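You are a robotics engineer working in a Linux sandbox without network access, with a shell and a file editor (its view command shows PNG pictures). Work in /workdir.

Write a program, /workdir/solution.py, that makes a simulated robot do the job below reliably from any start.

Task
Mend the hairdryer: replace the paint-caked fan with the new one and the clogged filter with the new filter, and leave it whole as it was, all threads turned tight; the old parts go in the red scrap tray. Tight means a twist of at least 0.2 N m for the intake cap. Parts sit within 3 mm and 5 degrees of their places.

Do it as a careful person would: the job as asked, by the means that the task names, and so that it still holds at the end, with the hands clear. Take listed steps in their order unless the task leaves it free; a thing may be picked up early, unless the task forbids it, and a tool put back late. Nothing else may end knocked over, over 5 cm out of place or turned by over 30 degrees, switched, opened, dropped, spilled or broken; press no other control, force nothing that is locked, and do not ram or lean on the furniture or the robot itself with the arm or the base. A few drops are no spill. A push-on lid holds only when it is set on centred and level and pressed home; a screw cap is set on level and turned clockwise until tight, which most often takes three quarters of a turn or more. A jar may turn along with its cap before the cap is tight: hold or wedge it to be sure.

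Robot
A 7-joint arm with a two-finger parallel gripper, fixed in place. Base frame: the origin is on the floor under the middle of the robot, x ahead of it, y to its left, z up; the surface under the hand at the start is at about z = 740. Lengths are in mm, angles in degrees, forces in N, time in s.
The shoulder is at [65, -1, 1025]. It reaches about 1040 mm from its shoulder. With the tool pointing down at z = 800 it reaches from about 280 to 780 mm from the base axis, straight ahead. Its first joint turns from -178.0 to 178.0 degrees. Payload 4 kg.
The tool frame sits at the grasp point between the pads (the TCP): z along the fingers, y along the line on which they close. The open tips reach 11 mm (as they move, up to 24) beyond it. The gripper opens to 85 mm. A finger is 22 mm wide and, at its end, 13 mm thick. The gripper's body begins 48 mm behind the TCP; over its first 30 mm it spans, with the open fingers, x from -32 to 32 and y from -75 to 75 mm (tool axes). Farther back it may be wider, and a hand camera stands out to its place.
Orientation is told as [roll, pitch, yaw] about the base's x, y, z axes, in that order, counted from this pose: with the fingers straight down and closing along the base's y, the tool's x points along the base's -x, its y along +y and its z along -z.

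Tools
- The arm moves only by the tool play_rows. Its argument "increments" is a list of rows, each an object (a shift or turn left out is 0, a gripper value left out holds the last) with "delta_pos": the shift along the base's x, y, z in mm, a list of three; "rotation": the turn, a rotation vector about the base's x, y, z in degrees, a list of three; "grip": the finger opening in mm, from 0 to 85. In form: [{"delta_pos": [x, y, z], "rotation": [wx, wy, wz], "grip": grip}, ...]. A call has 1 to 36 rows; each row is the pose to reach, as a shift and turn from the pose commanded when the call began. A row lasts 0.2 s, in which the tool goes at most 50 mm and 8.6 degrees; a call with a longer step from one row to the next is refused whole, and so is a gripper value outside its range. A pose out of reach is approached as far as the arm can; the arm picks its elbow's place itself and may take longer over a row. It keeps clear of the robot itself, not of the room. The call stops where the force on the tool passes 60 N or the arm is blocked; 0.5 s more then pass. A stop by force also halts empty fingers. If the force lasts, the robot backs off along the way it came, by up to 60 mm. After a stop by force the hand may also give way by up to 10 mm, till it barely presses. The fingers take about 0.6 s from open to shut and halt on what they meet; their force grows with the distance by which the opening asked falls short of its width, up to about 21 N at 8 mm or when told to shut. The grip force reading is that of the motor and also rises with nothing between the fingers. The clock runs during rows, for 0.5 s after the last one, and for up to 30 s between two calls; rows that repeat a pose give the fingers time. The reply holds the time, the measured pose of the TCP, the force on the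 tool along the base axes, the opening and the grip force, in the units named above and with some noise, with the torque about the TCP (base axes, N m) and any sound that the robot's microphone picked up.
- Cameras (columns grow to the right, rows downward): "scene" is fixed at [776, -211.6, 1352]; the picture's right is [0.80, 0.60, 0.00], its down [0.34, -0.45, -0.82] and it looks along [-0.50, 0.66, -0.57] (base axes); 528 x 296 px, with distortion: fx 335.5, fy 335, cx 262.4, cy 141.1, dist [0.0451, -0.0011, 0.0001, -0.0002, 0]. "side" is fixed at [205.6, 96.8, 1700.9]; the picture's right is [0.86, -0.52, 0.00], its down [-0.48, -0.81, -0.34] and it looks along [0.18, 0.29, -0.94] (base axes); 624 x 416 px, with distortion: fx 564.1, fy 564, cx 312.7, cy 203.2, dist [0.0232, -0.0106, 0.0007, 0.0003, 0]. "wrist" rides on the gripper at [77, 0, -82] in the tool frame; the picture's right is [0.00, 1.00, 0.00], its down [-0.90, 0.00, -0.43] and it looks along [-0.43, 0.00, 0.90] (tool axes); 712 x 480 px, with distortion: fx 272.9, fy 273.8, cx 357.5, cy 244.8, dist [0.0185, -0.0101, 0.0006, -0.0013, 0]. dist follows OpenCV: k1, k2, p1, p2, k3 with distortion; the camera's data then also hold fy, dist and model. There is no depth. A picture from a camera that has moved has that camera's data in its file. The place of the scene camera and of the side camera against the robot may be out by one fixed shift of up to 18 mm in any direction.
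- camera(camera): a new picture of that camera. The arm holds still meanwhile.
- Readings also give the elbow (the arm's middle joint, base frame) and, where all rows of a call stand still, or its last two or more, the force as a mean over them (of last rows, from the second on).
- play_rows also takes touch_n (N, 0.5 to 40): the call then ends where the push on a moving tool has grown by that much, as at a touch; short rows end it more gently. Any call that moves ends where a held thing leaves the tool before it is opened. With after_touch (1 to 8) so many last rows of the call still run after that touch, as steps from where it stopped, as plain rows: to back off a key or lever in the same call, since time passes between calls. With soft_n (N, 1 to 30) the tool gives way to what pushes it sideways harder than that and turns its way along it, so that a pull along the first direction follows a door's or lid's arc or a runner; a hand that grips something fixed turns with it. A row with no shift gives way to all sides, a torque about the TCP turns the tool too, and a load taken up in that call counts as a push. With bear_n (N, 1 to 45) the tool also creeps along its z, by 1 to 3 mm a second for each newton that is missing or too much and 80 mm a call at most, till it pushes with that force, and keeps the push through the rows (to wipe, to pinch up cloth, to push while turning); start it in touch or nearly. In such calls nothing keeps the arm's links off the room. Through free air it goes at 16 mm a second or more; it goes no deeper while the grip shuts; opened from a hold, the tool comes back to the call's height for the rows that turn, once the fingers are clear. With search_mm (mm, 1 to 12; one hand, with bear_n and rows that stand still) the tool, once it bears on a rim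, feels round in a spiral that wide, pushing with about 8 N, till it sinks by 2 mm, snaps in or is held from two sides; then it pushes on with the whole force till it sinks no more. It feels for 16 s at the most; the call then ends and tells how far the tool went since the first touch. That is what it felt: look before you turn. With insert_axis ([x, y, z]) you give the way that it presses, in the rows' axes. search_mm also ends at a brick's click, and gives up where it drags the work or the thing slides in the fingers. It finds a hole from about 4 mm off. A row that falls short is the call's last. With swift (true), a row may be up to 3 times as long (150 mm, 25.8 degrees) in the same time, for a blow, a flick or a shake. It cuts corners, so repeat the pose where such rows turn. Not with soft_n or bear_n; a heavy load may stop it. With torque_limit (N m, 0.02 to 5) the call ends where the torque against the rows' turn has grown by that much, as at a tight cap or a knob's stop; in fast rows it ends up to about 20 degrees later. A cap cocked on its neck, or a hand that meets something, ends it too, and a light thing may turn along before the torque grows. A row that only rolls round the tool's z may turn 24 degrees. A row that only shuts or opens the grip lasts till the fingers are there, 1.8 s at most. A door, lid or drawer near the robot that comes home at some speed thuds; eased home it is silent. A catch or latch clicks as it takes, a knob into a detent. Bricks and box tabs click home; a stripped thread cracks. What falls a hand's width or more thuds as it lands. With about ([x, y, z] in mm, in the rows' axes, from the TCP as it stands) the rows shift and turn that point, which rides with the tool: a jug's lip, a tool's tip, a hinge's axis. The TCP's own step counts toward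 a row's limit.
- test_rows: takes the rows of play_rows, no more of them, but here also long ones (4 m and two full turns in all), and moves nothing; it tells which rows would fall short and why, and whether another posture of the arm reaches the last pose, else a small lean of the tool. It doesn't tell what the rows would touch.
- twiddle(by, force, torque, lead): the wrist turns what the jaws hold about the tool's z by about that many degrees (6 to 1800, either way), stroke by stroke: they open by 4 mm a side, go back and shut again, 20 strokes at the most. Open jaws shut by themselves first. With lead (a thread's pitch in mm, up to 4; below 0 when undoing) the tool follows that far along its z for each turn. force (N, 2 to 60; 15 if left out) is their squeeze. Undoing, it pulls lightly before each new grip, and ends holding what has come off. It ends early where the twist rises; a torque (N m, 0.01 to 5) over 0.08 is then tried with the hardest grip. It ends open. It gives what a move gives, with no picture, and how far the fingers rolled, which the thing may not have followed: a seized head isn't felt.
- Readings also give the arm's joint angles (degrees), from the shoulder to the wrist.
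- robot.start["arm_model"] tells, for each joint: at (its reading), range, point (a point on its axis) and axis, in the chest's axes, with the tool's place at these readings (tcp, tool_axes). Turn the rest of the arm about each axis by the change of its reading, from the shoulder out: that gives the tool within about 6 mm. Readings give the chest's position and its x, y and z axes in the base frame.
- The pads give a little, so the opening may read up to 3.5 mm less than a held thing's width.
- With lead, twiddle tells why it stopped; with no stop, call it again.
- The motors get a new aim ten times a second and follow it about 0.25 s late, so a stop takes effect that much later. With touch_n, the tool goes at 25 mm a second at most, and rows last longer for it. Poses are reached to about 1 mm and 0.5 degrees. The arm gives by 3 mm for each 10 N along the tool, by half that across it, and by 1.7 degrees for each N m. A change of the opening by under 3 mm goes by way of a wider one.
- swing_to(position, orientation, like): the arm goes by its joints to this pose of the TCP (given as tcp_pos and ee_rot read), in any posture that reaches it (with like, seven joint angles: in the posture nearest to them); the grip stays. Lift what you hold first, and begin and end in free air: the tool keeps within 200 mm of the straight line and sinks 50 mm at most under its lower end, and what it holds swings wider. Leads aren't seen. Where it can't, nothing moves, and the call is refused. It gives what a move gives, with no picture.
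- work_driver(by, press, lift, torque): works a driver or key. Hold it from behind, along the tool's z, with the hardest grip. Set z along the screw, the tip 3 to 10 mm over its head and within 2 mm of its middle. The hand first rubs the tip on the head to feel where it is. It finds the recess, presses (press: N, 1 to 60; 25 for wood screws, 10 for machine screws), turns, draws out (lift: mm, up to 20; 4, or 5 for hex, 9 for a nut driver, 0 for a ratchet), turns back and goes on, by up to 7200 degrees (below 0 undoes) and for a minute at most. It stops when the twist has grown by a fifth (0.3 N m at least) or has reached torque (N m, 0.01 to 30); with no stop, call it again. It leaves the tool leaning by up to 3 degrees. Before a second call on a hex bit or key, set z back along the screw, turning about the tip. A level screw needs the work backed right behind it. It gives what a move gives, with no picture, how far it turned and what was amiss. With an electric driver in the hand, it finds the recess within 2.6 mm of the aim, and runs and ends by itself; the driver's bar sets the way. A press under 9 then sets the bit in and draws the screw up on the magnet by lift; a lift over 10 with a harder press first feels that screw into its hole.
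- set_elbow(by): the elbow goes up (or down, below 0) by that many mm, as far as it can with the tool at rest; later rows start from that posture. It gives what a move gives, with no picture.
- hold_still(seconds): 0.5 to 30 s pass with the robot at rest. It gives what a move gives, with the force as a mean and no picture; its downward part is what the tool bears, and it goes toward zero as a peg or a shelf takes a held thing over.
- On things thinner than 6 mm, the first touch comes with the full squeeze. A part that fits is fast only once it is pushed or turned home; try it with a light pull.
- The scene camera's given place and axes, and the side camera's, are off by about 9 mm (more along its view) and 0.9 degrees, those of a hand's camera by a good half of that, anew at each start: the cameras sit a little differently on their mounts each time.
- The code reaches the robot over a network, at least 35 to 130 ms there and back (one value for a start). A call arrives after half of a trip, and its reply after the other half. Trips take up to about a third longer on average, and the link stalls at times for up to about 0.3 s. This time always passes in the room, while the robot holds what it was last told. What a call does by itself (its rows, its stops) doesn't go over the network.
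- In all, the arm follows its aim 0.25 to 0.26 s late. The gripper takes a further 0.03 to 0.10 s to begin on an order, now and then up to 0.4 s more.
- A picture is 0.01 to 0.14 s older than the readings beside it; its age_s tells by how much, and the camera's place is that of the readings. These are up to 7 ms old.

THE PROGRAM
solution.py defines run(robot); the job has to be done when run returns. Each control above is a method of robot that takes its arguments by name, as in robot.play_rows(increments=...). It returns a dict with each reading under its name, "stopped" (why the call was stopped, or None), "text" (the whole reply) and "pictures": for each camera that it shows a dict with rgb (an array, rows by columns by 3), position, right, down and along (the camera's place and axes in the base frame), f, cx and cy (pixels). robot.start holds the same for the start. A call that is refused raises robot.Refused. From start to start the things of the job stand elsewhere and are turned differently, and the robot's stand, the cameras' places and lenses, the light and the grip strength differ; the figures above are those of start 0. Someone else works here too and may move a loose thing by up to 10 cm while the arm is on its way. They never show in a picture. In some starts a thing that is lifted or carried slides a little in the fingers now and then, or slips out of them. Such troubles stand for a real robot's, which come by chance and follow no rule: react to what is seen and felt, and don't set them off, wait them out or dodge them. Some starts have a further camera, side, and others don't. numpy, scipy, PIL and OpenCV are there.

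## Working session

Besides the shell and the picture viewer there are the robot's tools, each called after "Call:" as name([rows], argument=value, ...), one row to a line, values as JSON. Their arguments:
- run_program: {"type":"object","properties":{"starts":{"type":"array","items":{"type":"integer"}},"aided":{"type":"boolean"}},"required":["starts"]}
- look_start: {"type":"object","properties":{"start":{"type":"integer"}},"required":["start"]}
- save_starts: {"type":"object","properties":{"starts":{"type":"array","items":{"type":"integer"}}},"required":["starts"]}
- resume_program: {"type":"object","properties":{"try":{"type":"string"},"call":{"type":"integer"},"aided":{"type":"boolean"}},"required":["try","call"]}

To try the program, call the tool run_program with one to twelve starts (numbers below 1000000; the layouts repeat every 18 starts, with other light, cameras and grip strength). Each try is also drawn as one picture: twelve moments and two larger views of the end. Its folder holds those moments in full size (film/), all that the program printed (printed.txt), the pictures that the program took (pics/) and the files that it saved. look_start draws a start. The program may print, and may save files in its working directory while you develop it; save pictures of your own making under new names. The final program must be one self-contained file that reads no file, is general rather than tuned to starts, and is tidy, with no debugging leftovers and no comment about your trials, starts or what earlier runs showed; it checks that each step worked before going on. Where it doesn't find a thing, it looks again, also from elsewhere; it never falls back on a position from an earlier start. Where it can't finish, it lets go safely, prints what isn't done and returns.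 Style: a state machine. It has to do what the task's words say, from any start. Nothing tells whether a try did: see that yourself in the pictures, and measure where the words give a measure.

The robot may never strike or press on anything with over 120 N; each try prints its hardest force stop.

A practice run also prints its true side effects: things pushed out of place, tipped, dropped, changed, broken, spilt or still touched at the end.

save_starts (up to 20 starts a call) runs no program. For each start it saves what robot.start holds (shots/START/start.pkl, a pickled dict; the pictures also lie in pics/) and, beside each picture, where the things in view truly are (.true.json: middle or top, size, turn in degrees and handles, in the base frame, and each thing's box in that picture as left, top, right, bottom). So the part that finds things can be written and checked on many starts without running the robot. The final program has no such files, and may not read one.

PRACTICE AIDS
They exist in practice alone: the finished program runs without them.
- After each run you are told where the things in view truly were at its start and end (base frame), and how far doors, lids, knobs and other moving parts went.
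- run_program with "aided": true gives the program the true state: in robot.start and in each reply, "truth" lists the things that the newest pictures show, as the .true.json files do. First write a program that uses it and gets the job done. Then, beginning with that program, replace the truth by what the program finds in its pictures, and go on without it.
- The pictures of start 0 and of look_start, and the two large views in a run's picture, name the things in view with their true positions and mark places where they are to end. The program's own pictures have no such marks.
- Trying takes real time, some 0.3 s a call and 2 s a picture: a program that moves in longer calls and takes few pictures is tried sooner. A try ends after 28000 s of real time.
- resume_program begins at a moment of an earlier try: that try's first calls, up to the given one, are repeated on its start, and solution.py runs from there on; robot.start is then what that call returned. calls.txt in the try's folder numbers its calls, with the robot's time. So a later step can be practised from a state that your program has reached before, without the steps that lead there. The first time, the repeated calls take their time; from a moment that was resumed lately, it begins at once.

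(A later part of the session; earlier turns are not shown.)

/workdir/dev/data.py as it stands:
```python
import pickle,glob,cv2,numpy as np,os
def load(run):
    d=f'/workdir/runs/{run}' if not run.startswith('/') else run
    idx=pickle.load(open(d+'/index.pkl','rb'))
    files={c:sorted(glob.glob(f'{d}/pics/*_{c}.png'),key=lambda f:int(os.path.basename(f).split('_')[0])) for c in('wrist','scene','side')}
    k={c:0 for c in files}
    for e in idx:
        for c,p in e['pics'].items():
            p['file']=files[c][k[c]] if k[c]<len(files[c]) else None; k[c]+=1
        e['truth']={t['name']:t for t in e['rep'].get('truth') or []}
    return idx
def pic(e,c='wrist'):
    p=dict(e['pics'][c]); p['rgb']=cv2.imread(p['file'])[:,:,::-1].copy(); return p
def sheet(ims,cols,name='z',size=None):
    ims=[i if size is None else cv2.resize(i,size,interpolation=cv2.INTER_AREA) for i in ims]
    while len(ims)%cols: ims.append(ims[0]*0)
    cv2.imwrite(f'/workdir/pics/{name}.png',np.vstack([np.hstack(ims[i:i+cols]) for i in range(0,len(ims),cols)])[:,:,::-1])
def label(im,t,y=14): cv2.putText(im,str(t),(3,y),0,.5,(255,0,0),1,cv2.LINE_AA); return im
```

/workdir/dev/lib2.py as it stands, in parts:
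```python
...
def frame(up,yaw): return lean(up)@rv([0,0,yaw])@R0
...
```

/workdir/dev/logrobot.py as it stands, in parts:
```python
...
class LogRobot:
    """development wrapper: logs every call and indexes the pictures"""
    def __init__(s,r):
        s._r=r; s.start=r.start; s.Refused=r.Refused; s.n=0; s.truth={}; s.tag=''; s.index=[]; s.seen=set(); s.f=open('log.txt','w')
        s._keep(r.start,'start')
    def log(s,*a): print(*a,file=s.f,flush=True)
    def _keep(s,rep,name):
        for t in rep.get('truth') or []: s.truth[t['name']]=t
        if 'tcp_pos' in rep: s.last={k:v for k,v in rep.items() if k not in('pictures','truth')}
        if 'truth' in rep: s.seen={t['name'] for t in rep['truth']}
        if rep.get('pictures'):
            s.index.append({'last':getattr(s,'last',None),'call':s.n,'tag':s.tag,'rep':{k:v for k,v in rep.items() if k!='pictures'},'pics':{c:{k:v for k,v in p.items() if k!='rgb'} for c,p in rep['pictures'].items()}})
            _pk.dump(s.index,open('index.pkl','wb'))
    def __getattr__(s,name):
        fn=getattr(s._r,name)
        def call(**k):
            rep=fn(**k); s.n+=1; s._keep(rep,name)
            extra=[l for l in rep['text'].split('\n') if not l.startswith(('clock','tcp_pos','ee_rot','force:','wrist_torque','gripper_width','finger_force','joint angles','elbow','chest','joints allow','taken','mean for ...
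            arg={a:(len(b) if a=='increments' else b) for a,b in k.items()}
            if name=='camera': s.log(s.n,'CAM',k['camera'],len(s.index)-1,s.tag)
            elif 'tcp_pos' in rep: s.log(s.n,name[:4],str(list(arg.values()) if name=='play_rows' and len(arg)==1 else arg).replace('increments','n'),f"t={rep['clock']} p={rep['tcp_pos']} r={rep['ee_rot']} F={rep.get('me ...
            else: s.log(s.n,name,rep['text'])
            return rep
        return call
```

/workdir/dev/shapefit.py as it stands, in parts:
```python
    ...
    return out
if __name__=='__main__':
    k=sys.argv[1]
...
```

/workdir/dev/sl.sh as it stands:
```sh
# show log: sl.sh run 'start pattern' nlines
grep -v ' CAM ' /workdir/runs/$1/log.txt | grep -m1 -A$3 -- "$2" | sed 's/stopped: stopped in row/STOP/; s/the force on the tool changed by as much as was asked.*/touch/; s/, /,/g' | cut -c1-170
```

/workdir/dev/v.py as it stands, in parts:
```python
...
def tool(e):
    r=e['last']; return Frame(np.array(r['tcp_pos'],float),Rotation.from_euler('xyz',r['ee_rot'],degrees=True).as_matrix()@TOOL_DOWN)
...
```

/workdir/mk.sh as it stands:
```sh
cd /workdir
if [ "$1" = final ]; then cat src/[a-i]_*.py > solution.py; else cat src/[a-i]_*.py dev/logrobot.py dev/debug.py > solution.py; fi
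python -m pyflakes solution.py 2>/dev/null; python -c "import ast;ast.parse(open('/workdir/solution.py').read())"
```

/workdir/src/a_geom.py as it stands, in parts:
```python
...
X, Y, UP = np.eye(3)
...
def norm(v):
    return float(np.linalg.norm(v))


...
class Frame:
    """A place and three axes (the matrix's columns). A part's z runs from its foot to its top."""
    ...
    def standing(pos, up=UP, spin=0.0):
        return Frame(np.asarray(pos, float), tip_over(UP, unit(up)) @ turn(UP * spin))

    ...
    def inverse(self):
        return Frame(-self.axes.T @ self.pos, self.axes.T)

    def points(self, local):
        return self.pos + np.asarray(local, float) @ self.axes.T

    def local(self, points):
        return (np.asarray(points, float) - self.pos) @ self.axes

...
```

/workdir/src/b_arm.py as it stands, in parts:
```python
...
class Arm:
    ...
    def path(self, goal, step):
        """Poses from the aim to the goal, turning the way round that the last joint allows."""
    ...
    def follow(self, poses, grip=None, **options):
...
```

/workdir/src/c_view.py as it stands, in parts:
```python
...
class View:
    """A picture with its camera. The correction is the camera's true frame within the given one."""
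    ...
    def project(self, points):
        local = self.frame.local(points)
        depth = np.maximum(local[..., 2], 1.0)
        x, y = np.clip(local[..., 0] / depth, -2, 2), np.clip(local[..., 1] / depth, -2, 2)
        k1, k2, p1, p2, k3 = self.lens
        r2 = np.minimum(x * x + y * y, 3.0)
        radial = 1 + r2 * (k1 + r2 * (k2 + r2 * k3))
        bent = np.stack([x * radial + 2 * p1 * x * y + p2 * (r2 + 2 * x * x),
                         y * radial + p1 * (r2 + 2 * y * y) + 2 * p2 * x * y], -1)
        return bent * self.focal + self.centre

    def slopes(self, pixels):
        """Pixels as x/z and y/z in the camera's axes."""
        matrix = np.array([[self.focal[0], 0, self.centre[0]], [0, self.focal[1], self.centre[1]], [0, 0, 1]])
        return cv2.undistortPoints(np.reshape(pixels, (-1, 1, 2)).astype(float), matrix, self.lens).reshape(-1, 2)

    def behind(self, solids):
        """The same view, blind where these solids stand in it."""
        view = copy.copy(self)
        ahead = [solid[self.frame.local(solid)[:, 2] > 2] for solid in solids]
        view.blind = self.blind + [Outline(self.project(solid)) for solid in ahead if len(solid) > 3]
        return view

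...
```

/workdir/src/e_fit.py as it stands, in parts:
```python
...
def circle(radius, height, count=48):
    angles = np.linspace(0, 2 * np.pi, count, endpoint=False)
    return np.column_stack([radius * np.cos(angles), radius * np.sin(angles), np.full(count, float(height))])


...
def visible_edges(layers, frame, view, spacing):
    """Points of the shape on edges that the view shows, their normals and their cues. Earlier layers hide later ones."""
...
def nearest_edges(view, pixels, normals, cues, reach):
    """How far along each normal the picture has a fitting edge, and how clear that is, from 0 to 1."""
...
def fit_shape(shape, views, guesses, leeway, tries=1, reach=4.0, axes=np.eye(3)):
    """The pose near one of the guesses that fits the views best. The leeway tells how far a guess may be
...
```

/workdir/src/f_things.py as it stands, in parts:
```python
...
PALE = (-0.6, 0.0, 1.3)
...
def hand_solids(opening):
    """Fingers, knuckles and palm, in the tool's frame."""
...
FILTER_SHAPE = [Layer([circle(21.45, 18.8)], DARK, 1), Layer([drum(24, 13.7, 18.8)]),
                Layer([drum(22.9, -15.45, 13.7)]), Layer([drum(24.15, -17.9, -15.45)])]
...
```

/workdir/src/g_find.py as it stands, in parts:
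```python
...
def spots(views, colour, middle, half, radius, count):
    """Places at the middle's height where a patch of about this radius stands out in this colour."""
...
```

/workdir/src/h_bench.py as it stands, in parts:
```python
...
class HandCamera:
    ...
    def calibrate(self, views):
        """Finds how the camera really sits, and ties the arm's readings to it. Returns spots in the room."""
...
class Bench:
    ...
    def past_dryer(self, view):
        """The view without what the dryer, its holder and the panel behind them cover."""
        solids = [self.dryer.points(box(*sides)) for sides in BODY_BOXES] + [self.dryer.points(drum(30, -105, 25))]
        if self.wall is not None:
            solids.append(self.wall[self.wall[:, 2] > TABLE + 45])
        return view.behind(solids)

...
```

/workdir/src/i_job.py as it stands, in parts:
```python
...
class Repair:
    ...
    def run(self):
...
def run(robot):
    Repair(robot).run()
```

```bash
cd /workdir && cut -c1-200 runs/013_start0/log.txt | sed -n '231,400p' | grep -v ' CAM ' | sed 's/stopped in row/STOP/; s/the force on the tool changed by as much as was asked.*/touch/; s/, /,/g'; sed -n '/^np.set_print/,/^YEL=/p' dev/v.py
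```

```text
137 play {'n': 8,'touch_n': 5} t=262.7 p=[195.0,518.2,774.0] r=[-5.2,-9.3,-14.4] F=[0.5,-0.1,-0.8] w=69.8 j4=78.8 j7=55.0 
138 play [1] t=263.5 p=[194.6,519.0,772.8] r=[-5.5,-9.0,-14.4] F=[-0.4,-0.4,-0.5] w=69.8 j4=78.2 j7=55.5 
139 play [1] t=264.3 p=[194.5,518.9,772.9] r=[-5.5,-9.0,-14.3] F=[-1.1,-0.5,-0.4] w=69.8 j4=78.2 j7=55.5 
140 play [1] t=265.1 p=[193.6,518.3,773.1] r=[-5.2,-9.3,-14.4] F=[-0.8,0.0,0.0] w=69.8 j4=78.9 j7=54.8 
141 play [1] t=265.9 p=[194.4,517.6,772.0] r=[-5.1,-9.3,-14.4] F=[0.5,0.8,0.6] w=69.8 j4=79.1 j7=54.7 
    fit follow new filter v1 0.81 416 [195.2 516.6 761.8] tilt 10.2 ch [ 0.2  0.4  0.   0.2  0.4 -0. ] TRUE [195.0,518.0,762.0] 10
143 play [1] t=267.8 p=[194.3,517.7,771.9] r=[-5.2,-9.3,-14.4] F=[-0.05,0.09,0.04] w=48.1 j4=79.1 j7=54.7 
== LIFT new filter call 143 cpu 32
144 play [3] t=269.0 p=[194.4,518.3,801.0] r=[-5.1,-9.3,-14.4] F=[-0.4,-0.3,-0.6] w=48.1 j4=78.1 j7=56.2 
== FIT_IN new filter call 144 cpu 32
145 play [7] t=271.1 p=[192.2,516.2,968.6] r=[-5.2,-9.3,-14.4] F=[0.1,0.4,-0.9] w=48.1 j4=66.0 j7=64.2 
146 play [8] t=273.3 p=[380.5,344.5,970.9] r=[0.3,1.2,-43.9] F=[0.4,0.0,0.5] w=48.1 j4=86.8 j7=69.0 
    fit look_with_part new filter v1 0.75 326 [379.9 343.9 962.6] tilt 2.1 ch [-0.2  0.1 -1.8 -0.   0.3  0. ] TRUE [380.0,345.0,963.0] 2
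    fit follow_dryer dryer v1 0.88 164 [379.3 344.8 900.6] tilt 1.9 ch [ 0.6 -0.1  0.   0.   0.  -0. ] 
    fit follow_dryer dryer v2 0.77 406 [379.1 344.9 900.7] tilt 1.9 ch [-0.2  0.1  0.1  0.   0.  -0.2] 
148 play [6] t=275.6 p=[380.5,345.0,932.7] r=[0.2,1.1,-44.3] F=[-0.7,0.5,0.4] w=48.1 j4=90.6 j7=66.8 
    fit look_with_part new filter v1 0.84 326 [379.9 344.  924.3] tilt 2.0 ch [ 0. -0. -0.  0.  0.  0.] TRUE [380.0,345.0,925.0] 2
    fit follow_dryer dryer v1 0.93 154 [379.3 344.8 900.7] tilt 1.9 ch [ 0.1 -0.  -0.  -0.  -0.  -0. ] 
    fit follow_dryer dryer v3 0.81 561 [379.2 344.9 900.8] tilt 1.9 ch [-0.1  0.   0.1  0.   0.  -0. ] 
150 play {'n': 2,'touch_n': 3.0} t=277.4 p=[380.8,344.7,929.4] r=[0.2,1.1,-44.3] F=[-1.1,0.0,-0.5] w=48.1 j4=90.9 j7=66.7 
151 play {'n': 3,'touch_n': 3.0} t=278.6 p=[379.9,345.6,926.0] r=[0.2,1.1,-44.3] F=[0.1,-0.2,0.1] w=48.1 j4=91.2 j7=66.4 
152 play {'n': 6,'touch_n': 3.0} t=280.4 p=[380.4,346.0,917.2] r=[0.2,1.1,-44.3] F=[-0.4,0.1,-0.5] w=48.1 j4=91.9 j7=66.0 
153 play {'n': 5,'touch_n': 3.0} t=282.2 p=[379.4,345.8,910.9] r=[0.2,1.1,-44.3] F=[-0.2,-0.4,1.4] w=48.1 j4=92.6 j7=65.6 STOP 5: touch
    fit look_with_part new filter v1 0.86 327 [379.  345.2 902.4] tilt 2.0 ch [-0. -0. -0.  0. -0.  0.] TRUE [379.0,346.0,903.0] 2
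    height -1.1 off [-0.5 -0.1]
155 play [1] t=283.6 p=[379.5,345.8,910.9] r=[0.2,1.1,-44.3] F=[0.16,0.07,0.03] w=57.8 j4=92.6 j7=65.6 
156 play [4] t=285.0 p=[380.2,343.6,955.6] r=[0.3,1.1,-44.4] F=[-0.5,-0.4,-0.4] w=58.2 j4=88.6 j7=68.0 
== VERIFY new filter call 156 cpu 34
158 play [1] t=285.9 p=[379.7,343.5,967.9] r=[0.2,1.1,-44.3] F=[0.1,-0.4,-1.1] w=58.2 j4=87.3 j7=68.6 
    fit find_on_dryer new filter v1 0.85 310 [379.2 345.1 902.8] tilt 2.3 ch [-0.1  0.3 -0.8  0.3  0.3  0. ] TRUE [380.0,346.0,903.0] 2
    fit follow_dryer dryer v1 0.76 451 [379.  345.3 900.7] tilt 1.9 ch [-0.2  0.4 -0.1 -0.  -0.  -0.1] 
    fit follow_dryer dryer v1 0.78 450 [379.  345.2 900.6] tilt 1.8 ch [ 0.  -0.  -0.1 -0.  -0.  -0. ] 
    height -0.8 off [-0.2  0.2]
== NEXT_STEP new filter call 158 cpu 35
== LOCATE intake cap call 158 cpu 35
159 play [5] t=288.3 p=[219.7,395.4,968.9] r=[-0.1,-0.3,-24.9] F=[0.8,-0.1,-0.1] w=80.5 j4=95.1 j7=63.9 
    fit follow intake cap v1 0.88 321 [220.  393.  769.5] tilt 0.2 ch [ 0.4 -0.2 -0.   0.   0.2  0. ] TRUE [220.0,394.0,770.0] 0
== GRASP intake cap call 160 cpu 35
161 play [1] t=289.8 p=[220.2,395.5,968.8] r=[-0.1,-0.1,-25.0] F=[0.5,0.2,0.5] w=80.5 j4=95.1 j7=64.1 
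162 play [5] t=291.4 p=[219.9,393.8,819.9] r=[-0.2,-0.1,-24.9] F=[-0.4,-0.1,-1.1] w=80.5 j4=107.3 j7=53.5 
    fit follow intake cap v1 0.84 615 [220.1 392.9 769.6] tilt 0.2 ch [ 0.1 -0.1  0.   0.1 -0.3  0. ] TRUE [220.0,394.0,770.0] 0
    fit follow intake cap v2 0.85 936 [220.1 392.9 769.6] tilt 0.2 ch [-0.1  0.   0.1 -0.   0.1  0. ] TRUE [220.0,394.0,770.0] 0
164 play [1] t=293.6 p=[220.3,392.8,810.1] r=[-0.1,0.0,-25.0] F=[-0.2,0.1,-0.7] w=80.2 j4=107.9 j7=52.8 
165 play {'n': 8,'touch_n': 5} t=295.9 p=[221.0,393.9,772.9] r=[-0.2,-0.1,-25.0] F=[0.0,-0.1,-0.4] w=80.2 j4=109.1 j7=49.7 
166 play [1] t=296.6 p=[220.7,392.8,774.2] r=[0.3,0.1,-24.6] F=[0.4,-0.3,0.6] w=80.4 j4=109.8 j7=49.7 
167 play [1] t=297.4 p=[220.6,393.3,773.5] r=[0.3,0.1,-24.6] F=[-0.2,-0.2,-0.3] w=80.1 j4=109.7 j7=49.7 
    fit follow intake cap v1 0.68 693 [220.2 392.7 769.6] tilt 0.2 ch [ 0.2 -0.2 -0.1 -0.  -0.1 -0. ] TRUE [220.0,394.0,770.0] 0
169 play [1] t=299.8 p=[220.0,394.0,773.4] r=[0.3,0.1,-25.0] F=[0.19,0.02,0.0] w=57.3 j4=109.6 j7=49.3 
== LIFT intake cap call 169 cpu 37
170 play [3] t=301.0 p=[219.9,393.8,803.0] r=[0.4,0.1,-25.0] F=[0.2,-0.5,-0.7] w=57.3 j4=108.7 j7=51.9 
== FIT_IN intake cap call 170 cpu 37
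171 play [7] t=303.2 p=[221.3,396.6,968.6] r=[0.3,0.1,-25.0] F=[0.8,0.6,-0.3] w=57.3 j4=95.2 j7=64.4 
172 play [5] t=304.8 p=[382.3,346.4,968.0] r=[0.1,1.8,-44.6] F=[0.1,0.1,-0.5] w=57.3 j4=86.5 j7=69.5 
    fit look_with_part intake cap v1 0.75 571 [381.9 345.2 963.9] tilt 1.6 ch [ 0.7  0.   0.1 -0.1  0.   0. ] TRUE [382.0,346.0,965.0] 2
    fit follow_dryer dryer v1 0.80 195 [378.8 345.1 900.5] tilt 1.8 ch [-0.2 -0.1 -0.  -0.  -0.   0. ] 
    fit follow_dryer dryer v2 0.78 643 [379.  345.2 900.5] tilt 1.7 ch [ 0.1  0.1 -0.1 -0.   0.   0. ] 
174 play [2] t=306.5 p=[381.7,345.7,955.2] r=[0.1,1.7,-44.6] F=[0.8,-0.4,-0.2] w=57.3 j4=88.1 j7=69.0 
175 play [1] t=307.3 p=[380.6,345.1,956.0] r=[-0.4,1.8,-44.6] F=[-0.6,-0.3,-0.3] w=57.3 j4=87.7 j7=69.1 
176 play [1] t=308.1 p=[380.7,344.9,955.1] r=[0.2,2.2,-44.6] F=[-0.1,0.2,-0.1] w=57.3 j4=88.4 j7=69.3 
    fit look_with_part intake cap v1 0.74 571 [380.  344.2 951.2] tilt 2.1 ch [-0.  0.  0. -0. -0.  0.] TRUE [380.0,345.0,952.0] 2
    fit follow_dryer dryer v1 0.86 161 [378.9 345.2 900.4] tilt 1.7 ch [-0.1  0.  -0.  -0.  -0.1  0. ] 
    fit follow_dryer dryer v3 0.80 805 [379.  345.2 900.4] tilt 1.7 ch [ 0.1  0.  -0.1 -0.   0.   0. ] 
178 play {'n': 2,'touch_n': 3.0} t=310.2 p=[380.2,345.1,951.9] r=[0.1,2.2,-44.6] F=[0.1,0.7,-0.9] w=57.3 j4=88.7 j7=68.4 
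179 play {'n': 3,'touch_n': 3.0} t=311.4 p=[379.5,344.8,947.8] r=[0.2,2.2,-44.6] F=[0.9,1.0,0.2] w=57.3 j4=89.3 j7=68.2 
180 play {'n': 6,'touch_n': 3.0} t=313.2 p=[380.5,344.8,937.0] r=[0.2,2.2,-44.6] F=[0.4,-0.4,-0.8] w=57.3 j4=90.3 j7=67.8 
181 play {'n': 6,'touch_n': 3.0} t=315.0 p=[379.4,345.6,926.9] r=[0.1,2.2,-44.5] F=[-0.5,0.1,-0.1] w=57.3 j4=91.2 j7=67.3 
182 play {'n': 6,'touch_n': 3.0} t=316.8 p=[380.3,345.5,917.2] r=[0.2,2.2,-44.6] F=[0.3,-0.3,0.7] w=57.3 j4=92.0 j7=66.9 
183 play {'n': 6,'touch_n': 3.0} t=318.6 p=[380.4,345.7,910.6] r=[0.2,2.2,-44.6] F=[-0.4,0.7,-0.7] w=57.3 j4=92.6 j7=66.6 STOP 6: touch
    fit look_with_part intake cap v1 0.67 571 [379.4 344.6 907. ] tilt 2.2 ch [ 0.2  0.  -0.1 -0.   0.2 -0. ] TRUE [380.0,346.0,908.0] 2
    height 6.4 off [0.6 0.4]
== TIGHTEN intake cap call 184 cpu 39
185 twid {'by': 900,'lead': 3.0,'torque': 0.35,'force': 20} t=377.5 p=[379.8,346.0,904.8] r=[-1.0,-2.5,167.4] F=[-0.38,0.07,-0.11] w=72.0 j4=93.9 j7=-48.7 fingers rolled: 725.0 | strokes: 6 |
186 play [1] t=378.3 p=[379.8,346.0,904.8] r=[-1.0,-2.5,167.4] F=[-0.14,0.36,0.17] w=72.0 j4=93.9 j7=-48.7 
187 play [4] t=379.7 p=[381.3,344.4,950.3] r=[-1.0,-2.4,167.4] F=[0.1,0.0,0.3] w=72.0 j4=89.8 j7=-49.8 
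== VERIFY intake cap call 187 cpu 39
189 play [1] t=380.6 p=[380.8,345.4,967.9] r=[-1.0,-2.4,167.4] F=[-0.1,0.6,0.9] w=71.6 j4=87.8 j7=-50.5 
    fit find_on_dryer intake cap v1 0.84 618 [379.  345.1 900.3] tilt 2.2 ch [ 0.  -0.1 -0.1  0.4  0.3  0. ] TRUE [380.0,346.0,901.0] 2
    fit follow_dryer dryer v1 0.78 742 [379.1 345.  900.4] tilt 1.8 ch [ 0.1 -0.2 -0.   0.1  0.1 -0.1] 
    fit follow_dryer dryer v1 0.79 742 [379.1 345.  900.4] tilt 1.9 ch [-0.   0.  -0.   0.1  0.1 -0. ] 
    height -0.1 off [ 0.1 -0. ]
== NEXT_STEP intake cap call 189 cpu 40
== FINAL_CHECK call 189 cpu 40
np.set_printoptions(precision=2,suppress=True,linewidth=200)
RUNS=[r for r in sorted(os.listdir('/workdir/runs')) if r.startswith(('011','012'))]
AX=turn(unit([1,1,0])*2)@UP
def tool(e):
    r=e['last']; return Frame(np.array(r['tcp_pos'],float),Rotation.from_euler('xyz',r['ee_rot'],degrees=True).as_matrix()@TOOL_DOWN)
def corr(run): return Frame(*pickle.load(open(f'/workdir/runs/{run}/corr.pkl','rb')))
def crop(v,c,half,out=260):
    p=v.project(c); s=half*v.focal[0]/norm(c-v.frame.pos)*1.1; k=out/(2*s)
    M=np.array([[k,0,out/2-k*p[0]],[0,k,out/2-k*p[1]]])
    return cv2.warpAffine(v.rgb,M,(out,out),flags=cv2.INTER_CUBIC),M
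def hand_solids(w):
    tip=24-13*(w/85)**2.2
    S=[]
    for s in (-1,1):
        S+=[np.vstack([box((-11,11),(s*(w/2),s*(w/2+8)),(tip-1,)),box((-11,11),(s*(w/2),s*(w/2+17)),(tip-14,tip-40))]),
            np.vstack([box((-14,14),(s*(w/2+2),s*(w/2+32)),(tip-42,)),box((-14,14),(s*12,s*75),(-60,))])]
    return S+[box((-30,30),(-36,36),(-52,-70))]
def view(e,C):
    v=View(pic(e),C); T=tool(e); T=Frame(v.given.pos-T.axes@np.array([76.9,0,-81.35]),T.axes); v.tool=T
    v.blind=[Outline(v.project(T.points(s))) for s in hand_solids(e['last']['gripper_width'])]
    return v
def draw(v,layers,F,half,out=300,c=None,gain=1):
    im,M=crop(v,F.pos if c is None else c,half,out); im=np.clip(im*float(gain),0,255).astype(np.uint8)
    P,N,Cu=visible_edges(layers,F,v,2.5)
    if len(P):
        px=v.project(F.points(P)); o,cl=nearest_edges(v,px,N,Cu,1.8)
        for p,ok in zip(px@M[:,:2].T+M[:,2],cl*np.exp(-o**2)): cv2.circle(im,tuple(np.round(p*8).astype(int)),8,(0,255,0) if ok>.4 else (255,0,0),-1,cv2.LINE_AA,3)
    return im
def tframe(e,n):
    t=e['truth'][n]; return Frame.standing(t['centre'],AX if t['centre'][2]>850 else UP,t['yaw'])
def ents(idx,tag): return [e for e in idx if e['tag']==tag]

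YEL=(.5,.5,-1); DARK=(-1/3,)*3; PUR=(.3,-1,.7); LIGHT=(1/3,)*3
```

```bash
cd /workdir/dev && python - <<'E'
import re
s=open('logrobot.py').read()
s=s.replace("s.f=open('log.txt','w')\n","s.f=open('log.txt','w'); s.all=open('replies.pkl','wb'); s._save('start',{},r.start)\n")
s=s.replace("    def log(s,*a):","""    def _save(s,name,k,rep):
        if isinstance(rep,dict): rep={a:({c:{x:y for x,y in p.items() if x!='rgb'} for c,p in b.items()} if a=='pictures' and b else b) for a,b in rep.items()}
        _pk.dump((name,k,rep),s.all); s.all.flush()
    def log(s,*a):""")
s=s.replace("rep=fn(**k); s.n+=1; s._keep(rep,name)","""try: rep=fn(**k)
            except s.Refused as e: s.log('REFUSED',name,e); s._save(name,k,str(e)); raise
            s.n+=1; s._keep(rep,name); s._save(name,k,rep)""")
s=s.replace("_pk.dump(s.index,open('index.pkl','wb'))","pass")
open('logrobot.py','w').write(s)
E
cat > replay.py <<'E'
"""offline replay of a logged run: R,rob=replay(run,upto_call)"""
import pickle,glob,os,cv2,numpy as np,sys
from data import sheet,label
G={'__name__':'sol'}
import types; _m=types.ModuleType('sol'); sys.modules['sol']=_m; G=_m.__dict__
exec(compile(''.join(open(f).read() for f in sorted(glob.glob('/workdir/src/[a-i]_*.py'))),'sol','exec'),G)
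globals().update({k:v for k,v in G.items() if not k.startswith('__')})
np.set_printoptions(precision=2,suppress=True,linewidth=200)
class Stop(BaseException): pass
class Refused(Exception): pass
def rundir(run): return glob.glob(f'/workdir/runs/{run}*')[0]
def replies(run):
    d=rundir(run); f=open(d+'/replies.pkl','rb'); out=[]
    while True:
        try: out.append(pickle.load(f))
        except EOFError: break
    files={c:sorted(glob.glob(f'{d}/pics/*_{c}.png'),key=lambda f:int(os.path.basename(f).split('_')[0])) for c in('wrist','scene','side')}
    k={c:0 for c in files}
    for n,a,r in out:
        if isinstance(r,dict):
            for c,p in (r.get('pictures') or {}).items(): p['file']=files[c][k[c]] if k[c]<len(files[c]) else None; k[c]+=1
    return out
def withrgb(r):
    for p in (r.get('pictures') or {}).values():
        if 'rgb' not in p: p['rgb']=cv2.imread(p['file'])[:,:,::-1].copy()
    return r
class Replay:
    Refused=Refused
    def __init__(s,run,upto):
        s.L=replies(run); s.start=withrgb(s.L[0][2]); s.i=0; s.n=0; s.upto=upto; s.truth={}
    def __getattr__(s,name):
        def call(**k):
            if s.n>=s.upto or s.i+1>=len(s.L): raise Stop()
            s.i+=1; n,a,r=s.L[s.i]
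            if n!=name: print('diverged at',s.n,n,name); raise Stop()
            if isinstance(r,str): raise Refused(r)
            s.n+=1
            for t in r.get('truth') or []: s.truth[t['name']]=t
            return withrgb(r)
        return call
def replay(run,upto):
    rob=Replay(run,upto); R=Repair(rob); R.views=[]
    lk=R.camera.look
    def look():
        v=lk(); v.n=rob.n; v.truth=dict(rob.truth); R.views.append(v); return v
    R.camera.look=look
    try: R.run()
    except Stop: pass
    return R,rob
def crop(v,c,half,out=260):
    p=v.project(c); s=half*v.focal[0]/norm(c-v.frame.pos)*1.1; k=out/(2*s)
    M=np.array([[k,0,out/2-k*p[0]],[0,k,out/2-k*p[1]]])
    return cv2.warpAffine(v.rgb,M,(out,out),flags=cv2.INTER_CUBIC),M
def draw(v,layers,F,half,out=300,c=None,gain=1):
    im,M=crop(v,F.pos if c is None else c,half,out); im=np.clip(im*float(gain),0,255).astype(np.uint8)
    P,N,Cu=visible_edges(layers,F,v,2.5)
    if len(P):
        px=v.project(F.points(P)); o,cl=nearest_edges(v,px,N,Cu,1.8)
        for p,ok in zip(px@M[:,:2].T+M[:,2],cl*np.exp(-o**2)): cv2.circle(im,tuple(np.round(p*8).astype(int)),8,(0,255,0) if ok>.4 else (255,0,0),-1,cv2.LINE_AA,3)
    return im
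def blind(v):
    im=v.rgb.copy()
    for o in v.blind: cv2.polylines(im,[np.round(o.corners).astype(np.int32)],True,(0,255,255),1)
    return im
E
cat > t12.py <<'E'
from replay import *
import data
idx=data.load('013_start0'); cal=pickle.load(open('/workdir/runs/013_start0/cal.pkl','rb'))
C=Frame(*cal['corr']); M=Frame(*cal['mount'])
def vw(e):
    v=View(data.pic(e),C); v.tool=v.given@M.inverse(); v.blind=v.behind(v.tool.points(s) for s in hand_solids(e['last']['gripper_width'])).blind; return v
views=[vw(e) for e in idx[1:7]]
_,pts=calibrate(views)
b=Bench(views,pts,np.array([380,345,765.]))
sheet([blind(b.past_dryer(vw(idx[i]))) for i in (15,20,4,12)],2)
E
OMP_NUM_THREADS=1 python t12.py
```

```text
(no output)
```

View /workdir/pics/z.png

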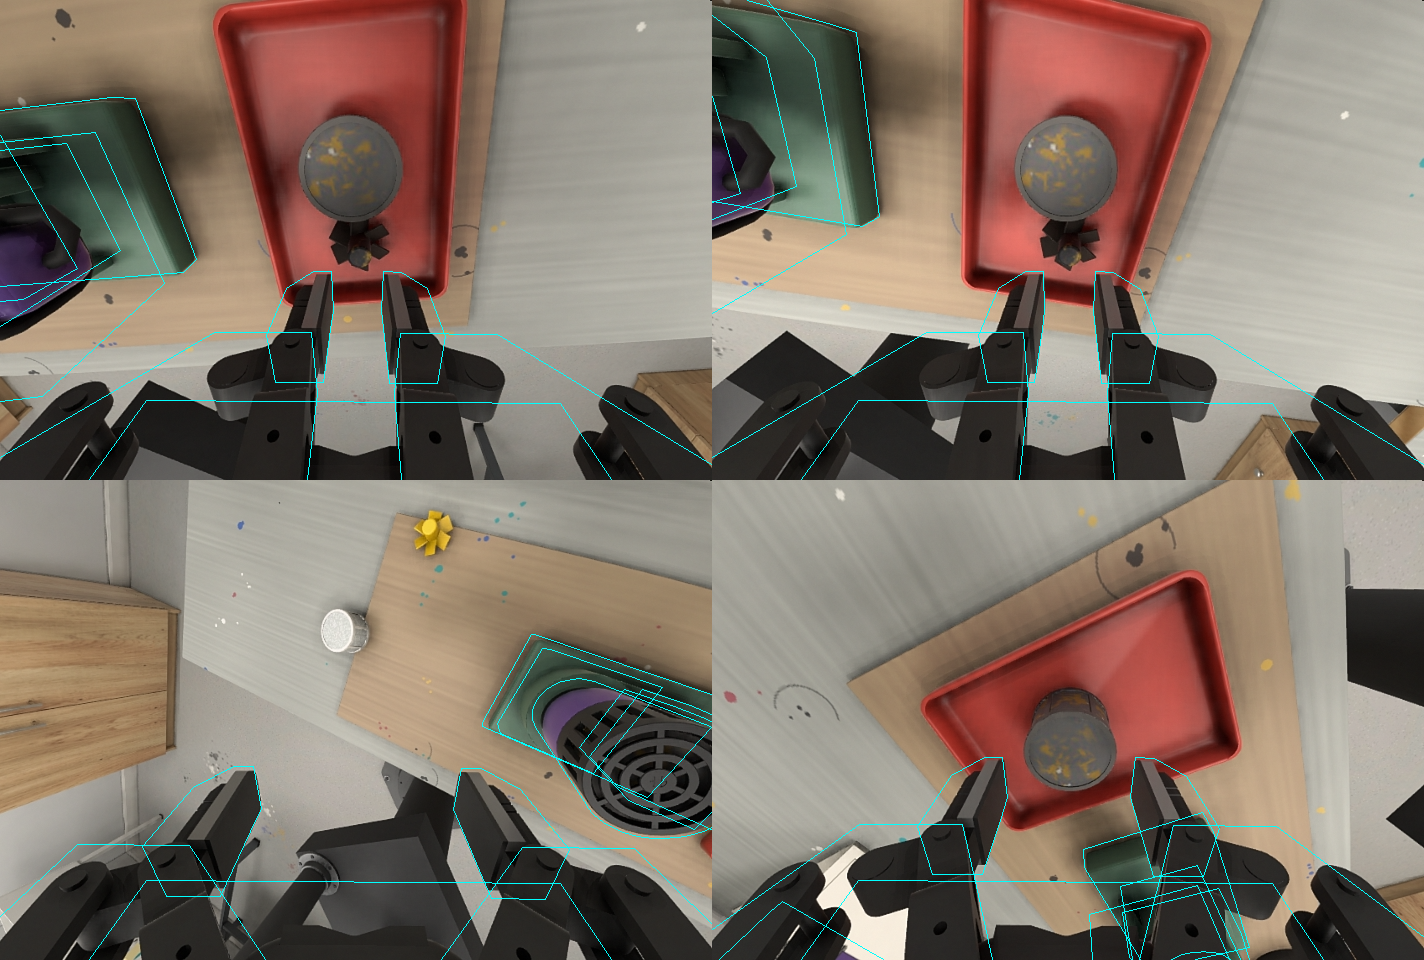

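```bash
cd /workdir && python - <<'E'
s=open('src/c_view.py').read()
old=s[s.index("        depth = np.maximum(local[..., 2], 1.0)"):s.index("    def slopes")]
new='''        slopes = local[..., :2] / np.maximum(local[..., 2:], 1.0)
        x, y = np.moveaxis(np.clip(slopes, -2, 2), -1, 0)
        k1, k2, p1, p2, k3 = self.lens
        r2 = np.minimum(x * x + y * y, 3.0)
        radial = r2 * (k1 + r2 * (k2 + r2 * k3))
        bend = np.stack([x * radial + 2 * p1 * x * y + p2 * (r2 + 2 * x * x),
                         y * radial + p1 * (r2 + 2 * y * y) + 2 * p2 * x * y], -1)
        return (slopes + bend) * self.focal + self.centre

'''
open('src/c_view.py','w').write(s.replace(old,new))
E
cd dev && cat >> t12.py <<'E'
b.old_fan.pose=Frame.standing([505.8,159.7,761.6],UP,-139.8)
print(b.follow(b.old_fan,[vw(idx[15])]),b.old_fan.pose.pos)
print(b.new_filter.pose, b.wall.min(0), b.wall.max(0))
vs=[b.past_dryer(v) for v in views]
for sub in (vs[-3:],vs[:3],vs[3:4],vs[4:5],vs[5:6]):
    sp=spots(sub,PALE,np.array([*b.dryer.pos[:2],b.floor+18.5]),480,24,6)
    print([ (s[:2].round(),round(fit_shape(FILTER_SHAPE,sub,[Frame.standing(s)],[6,6,1.5,10,10,.01],tries=6,reach=6).score,2)) for s in sp])
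E
OMP_NUM_THREADS=1 python t12.py; cd ..; sh mk.sh
```

```text
True [506.76 159.88 762.15]
None [341.89 360.78 740.  ] [ 773.27  745.28 1017.25]
[(array([561., 105.]), np.float64(0.12)), (array([441., 233.]), np.float64(0.22)), (array([361., 548.]), np.float64(0.15)), (array([316., 593.]), np.float64(0.13)), (array([461., 555.]), np.float64(0.22)), (array([521., 503.]), np.float64(0.22))]
[(array([566., 105.]), np.float64(0.15)), (array([619., 160.]), np.float64(0.12)), (array([591., 133.]), np.float64(0.13)), (array([364., 545.]), np.float64(0.18)), (array([519., 505.]), np.float64(0.22)), (array([454., 558.]), np.float64(0.26))]
[(array([219., 183.]), np.float64(0.18)), (array([364., 553.]), np.float64(0.15)), (array([236., 215.]), np.float64(0.25)), (array([144., 283.]), np.float64(0.15)), (array([336., 590.]), np.float64(0.17)), (array([239., 308.]), np.float64(0.08))]
[(array([561., 105.]), np.float64(0.16)), (array([429., 228.]), np.float64(0.29)), (array([461., 555.]), np.float64(0.2)), (array([524., 503.]), np.float64(0.27)), (array([ 574., -125.]), np.float64(0.33)), (array([184., 348.]), np.float64(0.09))]
[(array([444., 233.]), np.float64(0.17)), (array([569., 115.]), np.float64(0.1)), (array([521., 503.]), np.float64(0.25)), (array([319., 590.]), np.float64(0.17)), (array([359., 545.]), np.float64(0.21)), (array([461., 558.]), np.float64(0.23))]
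```

Call:
run_program(starts=[1,2,3,4,5,6], aided=true)

```text
start 1: the program ran to its end; ended at 393 s after 194 calls; force stops 0; side effects: none; picture: runs/014_start1/film.png
truly, at the start (base frame, mm): new fan middle [291.0, 556.0, 759.0], turned -154.0 degrees; new filter middle [443.0, 726.0, 764.0], turned -57.0 degrees; intake cap middle [485.0, 523.0, 901.0], turned -45.0 degrees; clogged filter middle [485.0, 523.0, 903.0], turned -45.0 degrees; red scrap tray top [642.0, 366.0, 750.0], turned -45.0 degrees
truly, at the end (base frame, mm): new fan middle [486.0, 523.0, 904.0], turned -165.0 degrees; new filter middle [486.0, 523.0, 903.0], turned -87.0 degrees; intake cap middle [486.0, 523.0, 901.0], turned -59.0 degrees; paint-caked fan middle [662.0, 388.0, 763.0], turned -180.0 degrees; clogged filter middle [628.0, 352.0, 768.0], turned -61.0 degrees; red scrap tray top [642.0, 366.0, 750.0], turned -45.0 degrees; travel hairdryer middle [522.0, 487.0, 833.0], turned -45.0 degrees; iron holder middle [504.0, 504.0, 803.0], turned -45.0 degrees; repair board middle [508.0, 501.0, 743.0], turned -45.0 degrees; scrap tray middle [642.0, 366.0, 757.0], turned -45.0 degrees; hairdryer leaflet middle [696.0, 783.0, 873.0], turned -46.0 degrees
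Trouble in SURVEY: the dryer's cap was not found
Trouble in SURVEY: the dryer's cap was not found
The dryer has its new fan and filter, its cap is tight, and the old parts lie in the tray.
calls 194 pics 53 t 392.9

start 2: the program ran to its end; ended at 366 s after 169 calls; force stops 0; side effects: none; picture: runs/014_start2/film.png
truly, at the start (base frame, mm): new fan middle [187.0, 465.0, 759.0], turned 53.0 degrees; new filter middle [260.0, 595.0, 764.0], turned -61.0 degrees; intake cap middle [309.0, 488.0, 901.0], turned -45.0 degrees; clogged filter middle [309.0, 488.0, 903.0], turned -45.0 degrees; red scrap tray top [465.0, 331.0, 750.0], turned -45.0 degrees; scrap tray middle [465.0, 331.0, 757.0], turned -45.0 degrees; travel hairdryer middle [345.0, 452.0, 833.0], turned -45.0 degrees; iron holder middle [327.0, 469.0, 803.0], turned -45.0 degrees
truly, at the end (base frame, mm): new fan middle [310.0, 488.0, 904.0], turned 15.0 degrees; new filter middle [310.0, 488.0, 903.0], turned -79.0 degrees; intake cap middle [310.0, 488.0, 901.0], turned -153.0 degrees; paint-caked fan middle [436.0, 302.0, 763.0], turned 40.0 degrees; clogged filter middle [471.0, 339.0, 768.0], turned -60.0 degrees; red scrap tray top [465.0, 331.0, 750.0], turned -45.0 degrees; travel hairdryer middle [345.0, 452.0, 833.0], turned -45.0 degrees; iron holder middle [327.0, 469.0, 803.0], turned -45.0 degrees; repair board middle [331.0, 465.0, 743.0], turned -45.0 degrees; scrap tray middle [465.0, 331.0, 757.0], turned -45.0 degrees; hairdryer leaflet middle [510.0, 684.0, 873.0], turned -51.0 degrees
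The dryer has its new fan and filter, its cap is tight, and the old parts lie in the tray.
calls 169 pics 37 t 365.5

start 3: the program ran to its end; ended at 191 s after 64 calls; force stops 0; side effects: td old fan is still touched; picture: runs/014_start3/film.png
truly, at the start (base frame, mm): new fan middle [250.0, 424.0, 759.0], turned -125.0 degrees; new filter middle [232.0, 571.0, 764.0], turned -11.0 degrees; intake cap middle [344.0, 452.0, 901.0], turned -45.0 degrees; clogged filter middle [344.0, 452.0, 903.0], turned -45.0 degrees; red scrap tray top [501.0, 296.0, 750.0], turned -45.0 degrees
truly, at the end (base frame, mm): new fan middle [250.0, 424.0, 759.0], turned -125.0 degrees; new filter middle [232.0, 571.0, 764.0], turned -11.0 degrees; intake cap middle [136.0, 532.0, 770.0], turned -80.0 degrees; paint-caked fan middle [528.0, 326.0, 944.0], turned 41.0 degrees; clogged filter middle [493.0, 290.0, 768.0], turned -60.0 degrees; red scrap tray top [501.0, 296.0, 750.0], turned -45.0 degrees; scrap tray middle [501.0, 296.0, 757.0], turned -45.0 degrees; travel hairdryer middle [380.0, 417.0, 833.0], turned -44.0 degrees; iron holder middle [363.0, 433.0, 803.0], turned -45.0 degrees; repair board middle [366.0, 430.0, 743.0], turned -45.0 degrees; hairdryer leaflet middle [522.0, 629.0, 873.0], turned -49.0 degrees
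Trouble in SET_DOWN: there is no room to set the paint-caked fan down
Trouble in SET_DOWN: there is no room to set the paint-caked fan down
Trouble in SET_DOWN: there is no room to set the paint-caked fan down
Trouble in SET_DOWN: there is no room to set the paint-caked fan down
Trouble in SET_DOWN: there is no room to set the paint-caked fan down
Trouble in SET_DOWN: there is no room to set the paint-caked fan down
Trouble in SET_DOWN: there is no room to set the paint-caked fan down
Not done: paint-caked fan to the tray, new fan to the dryer, new filter to the dryer, intake cap to the dryer
calls 64 pics 15 t 191.3

start 4: the program ran to its end; ended at 353 s after 168 calls; force stops 0; side effects: none; picture: runs/014_start4/film.png
truly, at the start (base frame, mm): new fan middle [223.0, 354.0, 759.0], turned 101.0 degrees; new filter middle [204.0, 587.0, 764.0], turned 114.0 degrees; intake cap middle [309.0, 417.0, 901.0], turned -45.0 degrees; clogged filter middle [309.0, 417.0, 903.0], turned -45.0 degrees; red scrap tray top [465.0, 260.0, 750.0], turned -45.0 degrees
truly, at the end (base frame, mm): new fan middle [309.0, 417.0, 904.0], turned 77.0 degrees; new filter middle [309.0, 417.0, 903.0], turned 101.0 degrees; intake cap middle [309.0, 417.0, 901.0], turned 62.0 degrees; paint-caked fan middle [437.0, 232.0, 763.0], turned 40.0 degrees; clogged filter middle [471.0, 268.0, 768.0], turned -60.0 degrees; red scrap tray top [465.0, 260.0, 750.0], turned -45.0 degrees; travel hairdryer middle [345.0, 381.0, 833.0], turned -44.0 degrees; iron holder middle [327.0, 398.0, 803.0], turned -45.0 degrees; repair board middle [331.0, 395.0, 743.0], turned -45.0 degrees; scrap tray middle [465.0, 260.0, 757.0], turned -45.0 degrees; hairdryer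 leaflet middle [526.0, 632.0, 873.0], turned -39.0 degrees
The dryer has its new fan and filter, its cap is tight, and the old parts lie in the tray.
calls 168 pics 37 t 353.4

start 5: the program ran to its end; ended at 359 s after 177 calls; force stops 0; side effects: none; picture: runs/014_start5/film.png
truly, at the start (base frame, mm): new fan middle [155.0, 471.0, 757.0], turned -82.0 degrees; new filter middle [349.0, 477.0, 764.0], turned -87.0 degrees; intake cap middle [379.0, 346.0, 901.0], turned -45.0 degrees; clogged filter middle [379.0, 346.0, 903.0], turned -45.0 degrees; red scrap tray top [536.0, 189.0, 750.0], turned -45.0 degrees; travel hairdryer middle [415.0, 310.0, 833.0], turned -45.0 degrees; iron holder middle [398.0, 327.0, 803.0], turned -45.0 degrees; repair board middle [402.0, 324.0, 743.0], turned -45.0 degrees
truly, at the end (base frame, mm): new fan middle [379.0, 346.0, 904.0], turned -104.0 degrees; new filter middle [379.0, 346.0, 903.0], turned -101.0 degrees; intake cap middle [379.0, 346.0, 901.0], turned 61.0 degrees; paint-caked fan middle [508.0, 163.0, 763.0], turned 40.0 degrees; clogged filter middle [544.0, 196.0, 768.0], turned -39.0 degrees; red scrap tray top [536.0, 190.0, 750.0], turned -45.0 degrees; travel hairdryer middle [416.0, 311.0, 833.0], turned -44.0 degrees; iron holder middle [398.0, 328.0, 803.0], turned -45.0 degrees; repair board middle [402.0, 324.0, 743.0], turned -45.0 degrees; scrap tray middle [536.0, 190.0, 757.0], turned -45.0 degrees; hairdryer leaflet middle [640.0, 498.0, 873.0], turned -56.0 degrees
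The dryer has its new fan and filter, its cap is tight, and the old parts lie in the tray.
calls 177 pics 37 t 359.4

start 6: the program ran to its end; ended at 392 s after 182 calls; force stops 0; side effects: none; picture: runs/014_start6/film.png
truly, at the start (base frame, mm): new fan middle [219.0, 359.0, 759.0], turned -126.0 degrees; new filter middle [218.0, 444.0, 764.0], turned 136.0 degrees; intake cap middle [344.0, 382.0, 901.0], turned -45.0 degrees; clogged filter middle [344.0, 382.0, 903.0], turned -45.0 degrees; red scrap tray top [501.0, 225.0, 750.0], turned -45.0 degrees; travel hairdryer middle [380.0, 346.0, 833.0], turned -45.0 degrees
truly, at the end (base frame, mm): new fan middle [345.0, 381.0, 904.0], turned -165.0 degrees; new filter middle [345.0, 382.0, 903.0], turned 126.0 degrees; intake cap middle [345.0, 381.0, 901.0], turned 75.0 degrees; paint-caked fan middle [472.0, 196.0, 763.0], turned 40.0 degrees; clogged filter middle [506.0, 232.0, 768.0], turned -38.0 degrees; red scrap tray top [501.0, 225.0, 750.0], turned -45.0 degrees; travel hairdryer middle [380.0, 346.0, 833.0], turned -45.0 degrees; iron holder middle [363.0, 363.0, 803.0], turned -45.0 degrees; repair board middle [366.0, 359.0, 743.0], turned -45.0 degrees; scrap tray middle [501.0, 225.0, 757.0], turned -45.0 degrees; hairdryer leaflet middle [528.0, 629.0, 873.0], turned -50.0 degrees
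The dryer has its new fan and filter, its cap is tight, and the old parts lie in the tray.
calls 182 pics 40 t 391.7
```

```bash
cd /workdir && grep -n 'fit find\|!!\|^== \(FIND\|SURV\)' runs/014_start1/log.txt | head -30 | cut -c1-170; for s in 1 2 4 5 6; do echo "-- $s"; grep '^==' runs/014_start$s/log.txt | awk '{printf "%s ",$2}' | sed 's/NEXT_STEP/\n/g'; echo; done; cd dev; cat > t13.py <<'E'
from replay import *
R,rob=replay('014_start1',14)
print(R.holder)
st=rob.start['pictures']
ims=[cv2.resize(p['rgb'],(712,480)) for p in st.values()]
sheet(ims+[v.rgb for v in R.views[:6]],3,size=(534,360))
E
OMP_NUM_THREADS=1 python t13.py
```

```text
1:== FIND_BENCH call 0 cpu 1
2:== SURVEY call 0 cpu 1
15:    fit find_dryer ? v6 0.38 2369 [487.1 523.6 899.6] tilt 5.4 ch [-1.4 -0.9 -0.6 -2.6  4.8  0. ] 
16:!!  Trouble("the dryer's cap was not found")
19:== FIND_BENCH call 13 cpu 9
23:== SURVEY call 16 cpu 9
36:    fit find_dryer ? v6 0.37 1906 [486.9 524.2 901.5] tilt 3.9 ch [-1.6 -0.8  1.3 -3.4  1.9  0. ] 
37:!!  Trouble("the dryer's cap was not found")
40:== FIND_BENCH call 29 cpu 16
44:== SURVEY call 32 cpu 17
57:    fit find_dryer ? v6 0.70 3250 [485.9 523.2 900.8] tilt 1.7 ch [-0.1  0.7  0.6  1.1  1.3  0. ] 
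58:    fit find_dryer dryer v6 0.70 3725 [485.9 523.2 900.8] tilt 1.6 ch [ 0.   0.  -0.   0.  -0.1 -0.1] 
59:    fit find_tray tray v6 0.58 491 [644.2 364.6 744.8] tilt 0.0 ch [ 3.8 -4.1 -1.8  0.   0.   0.6] 
68:    fit find_on_dryer intake cap v1 0.77 569 [486.4 522.9 900.8] tilt 1.6 ch [ 0.1  0.  -0.1  0.  -0.1 -0. ] TRUE [485.0, 523.0, 901.0] 2
106:    fit find_on_dryer clogged filter v1 0.86 120 [484.8 522.  903.5] tilt 1.9 ch [-0.4 -0.7 -0.1  0.2  0.1 -0. ] TRUE [485.0, 522.0, 903.0] 2
141:    fit find_on_dryer paint-caked fan v1 0.58 98 [484.8 523.1 903.1] tilt 1.9 ch [-0.   0.2  0.1  0.1 -0.  -0.5] TRUE [486.0, 523.0, 904.0] 2
214:    fit find_on_dryer new fan v1 0.92 96 [486.3 522.5 903.6] tilt 1.9 ch [-0.4  0.   0.4 -0.   0.  -0.2] TRUE [486.0, 523.0, 904.0] 2
266:    fit find_on_dryer new filter v1 0.81 316 [486.3 522.3 904.2] tilt 2.3 ch [ 0.  -0.2  0.1 -0.   0.4  0. ] TRUE [486.0, 522.0, 903.0] 2
318:    fit find_on_dryer intake cap v1 0.75 640 [486.7 522.8 900.8] tilt 2.2 ch [ 0.3  0.3 -0.5 -0.3  0.3  0. ] TRUE [486.0, 523.0, 901.0] 2
-- 1
FIND_BENCH SURVEY RECOVER FIND_BENCH SURVEY RECOVER FIND_BENCH SURVEY LOCATE GRASP UNSCREW LIFT SET_DOWN VERIFY 
 LOCATE GRASP LIFT SET_DOWN VERIFY 
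 LOCATE GRASP LIFT SET_DOWN VERIFY 
 LOCATE GRASP LIFT FIT_IN VERIFY 
 LOCATE GRASP LIFT FIT_IN VERIFY 
 LOCATE GRASP LIFT FIT_IN TIGHTEN VERIFY 
 FINAL_CHECK 
-- 2
FIND_BENCH SURVEY LOCATE GRASP UNSCREW LIFT SET_DOWN VERIFY 
 LOCATE GRASP LIFT SET_DOWN VERIFY 
 LOCATE GRASP LIFT SET_DOWN VERIFY 
 LOCATE GRASP LIFT FIT_IN VERIFY 
 LOCATE GRASP LIFT FIT_IN VERIFY 
 LOCATE GRASP LIFT FIT_IN TIGHTEN VERIFY 
 FINAL_CHECK 
-- 4
FIND_BENCH SURVEY LOCATE GRASP UNSCREW LIFT SET_DOWN VERIFY 
 LOCATE GRASP LIFT SET_DOWN VERIFY 
 LOCATE GRASP LIFT SET_DOWN VERIFY 
 LOCATE GRASP LIFT FIT_IN VERIFY 
 LOCATE GRASP LIFT FIT_IN VERIFY 
 LOCATE GRASP LIFT FIT_IN TIGHTEN VERIFY 
 FINAL_CHECK 
-- 5
FIND_BENCH SURVEY LOCATE GRASP UNSCREW LIFT SET_DOWN VERIFY 
 LOCATE GRASP LIFT SET_DOWN VERIFY 
 LOCATE GRASP LIFT SET_DOWN VERIFY 
 LOCATE GRASP LIFT FIT_IN VERIFY 
 LOCATE GRASP LIFT FIT_IN VERIFY 
 LOCATE GRASP LIFT FIT_IN TIGHTEN VERIFY 
 FINAL_CHECK 
-- 6
FIND_BENCH SURVEY LOCATE GRASP UNSCREW LIFT SET_DOWN VERIFY 
 LOCATE GRASP LIFT SET_DOWN VERIFY 
 LOCATE GRASP LIFT SET_DOWN VERIFY 
 LOCATE GRASP LIFT FIT_IN VERIFY 
 LOCATE GRASP LOCATE LOCATE GRASP LIFT FIT_IN VERIFY 
 LOCATE GRASP LIFT FIT_IN TIGHTEN VERIFY 
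 FINAL_CHECK 
Trouble in SURVEY: the dryer's cap was not found
[496. 512. 765.]
```

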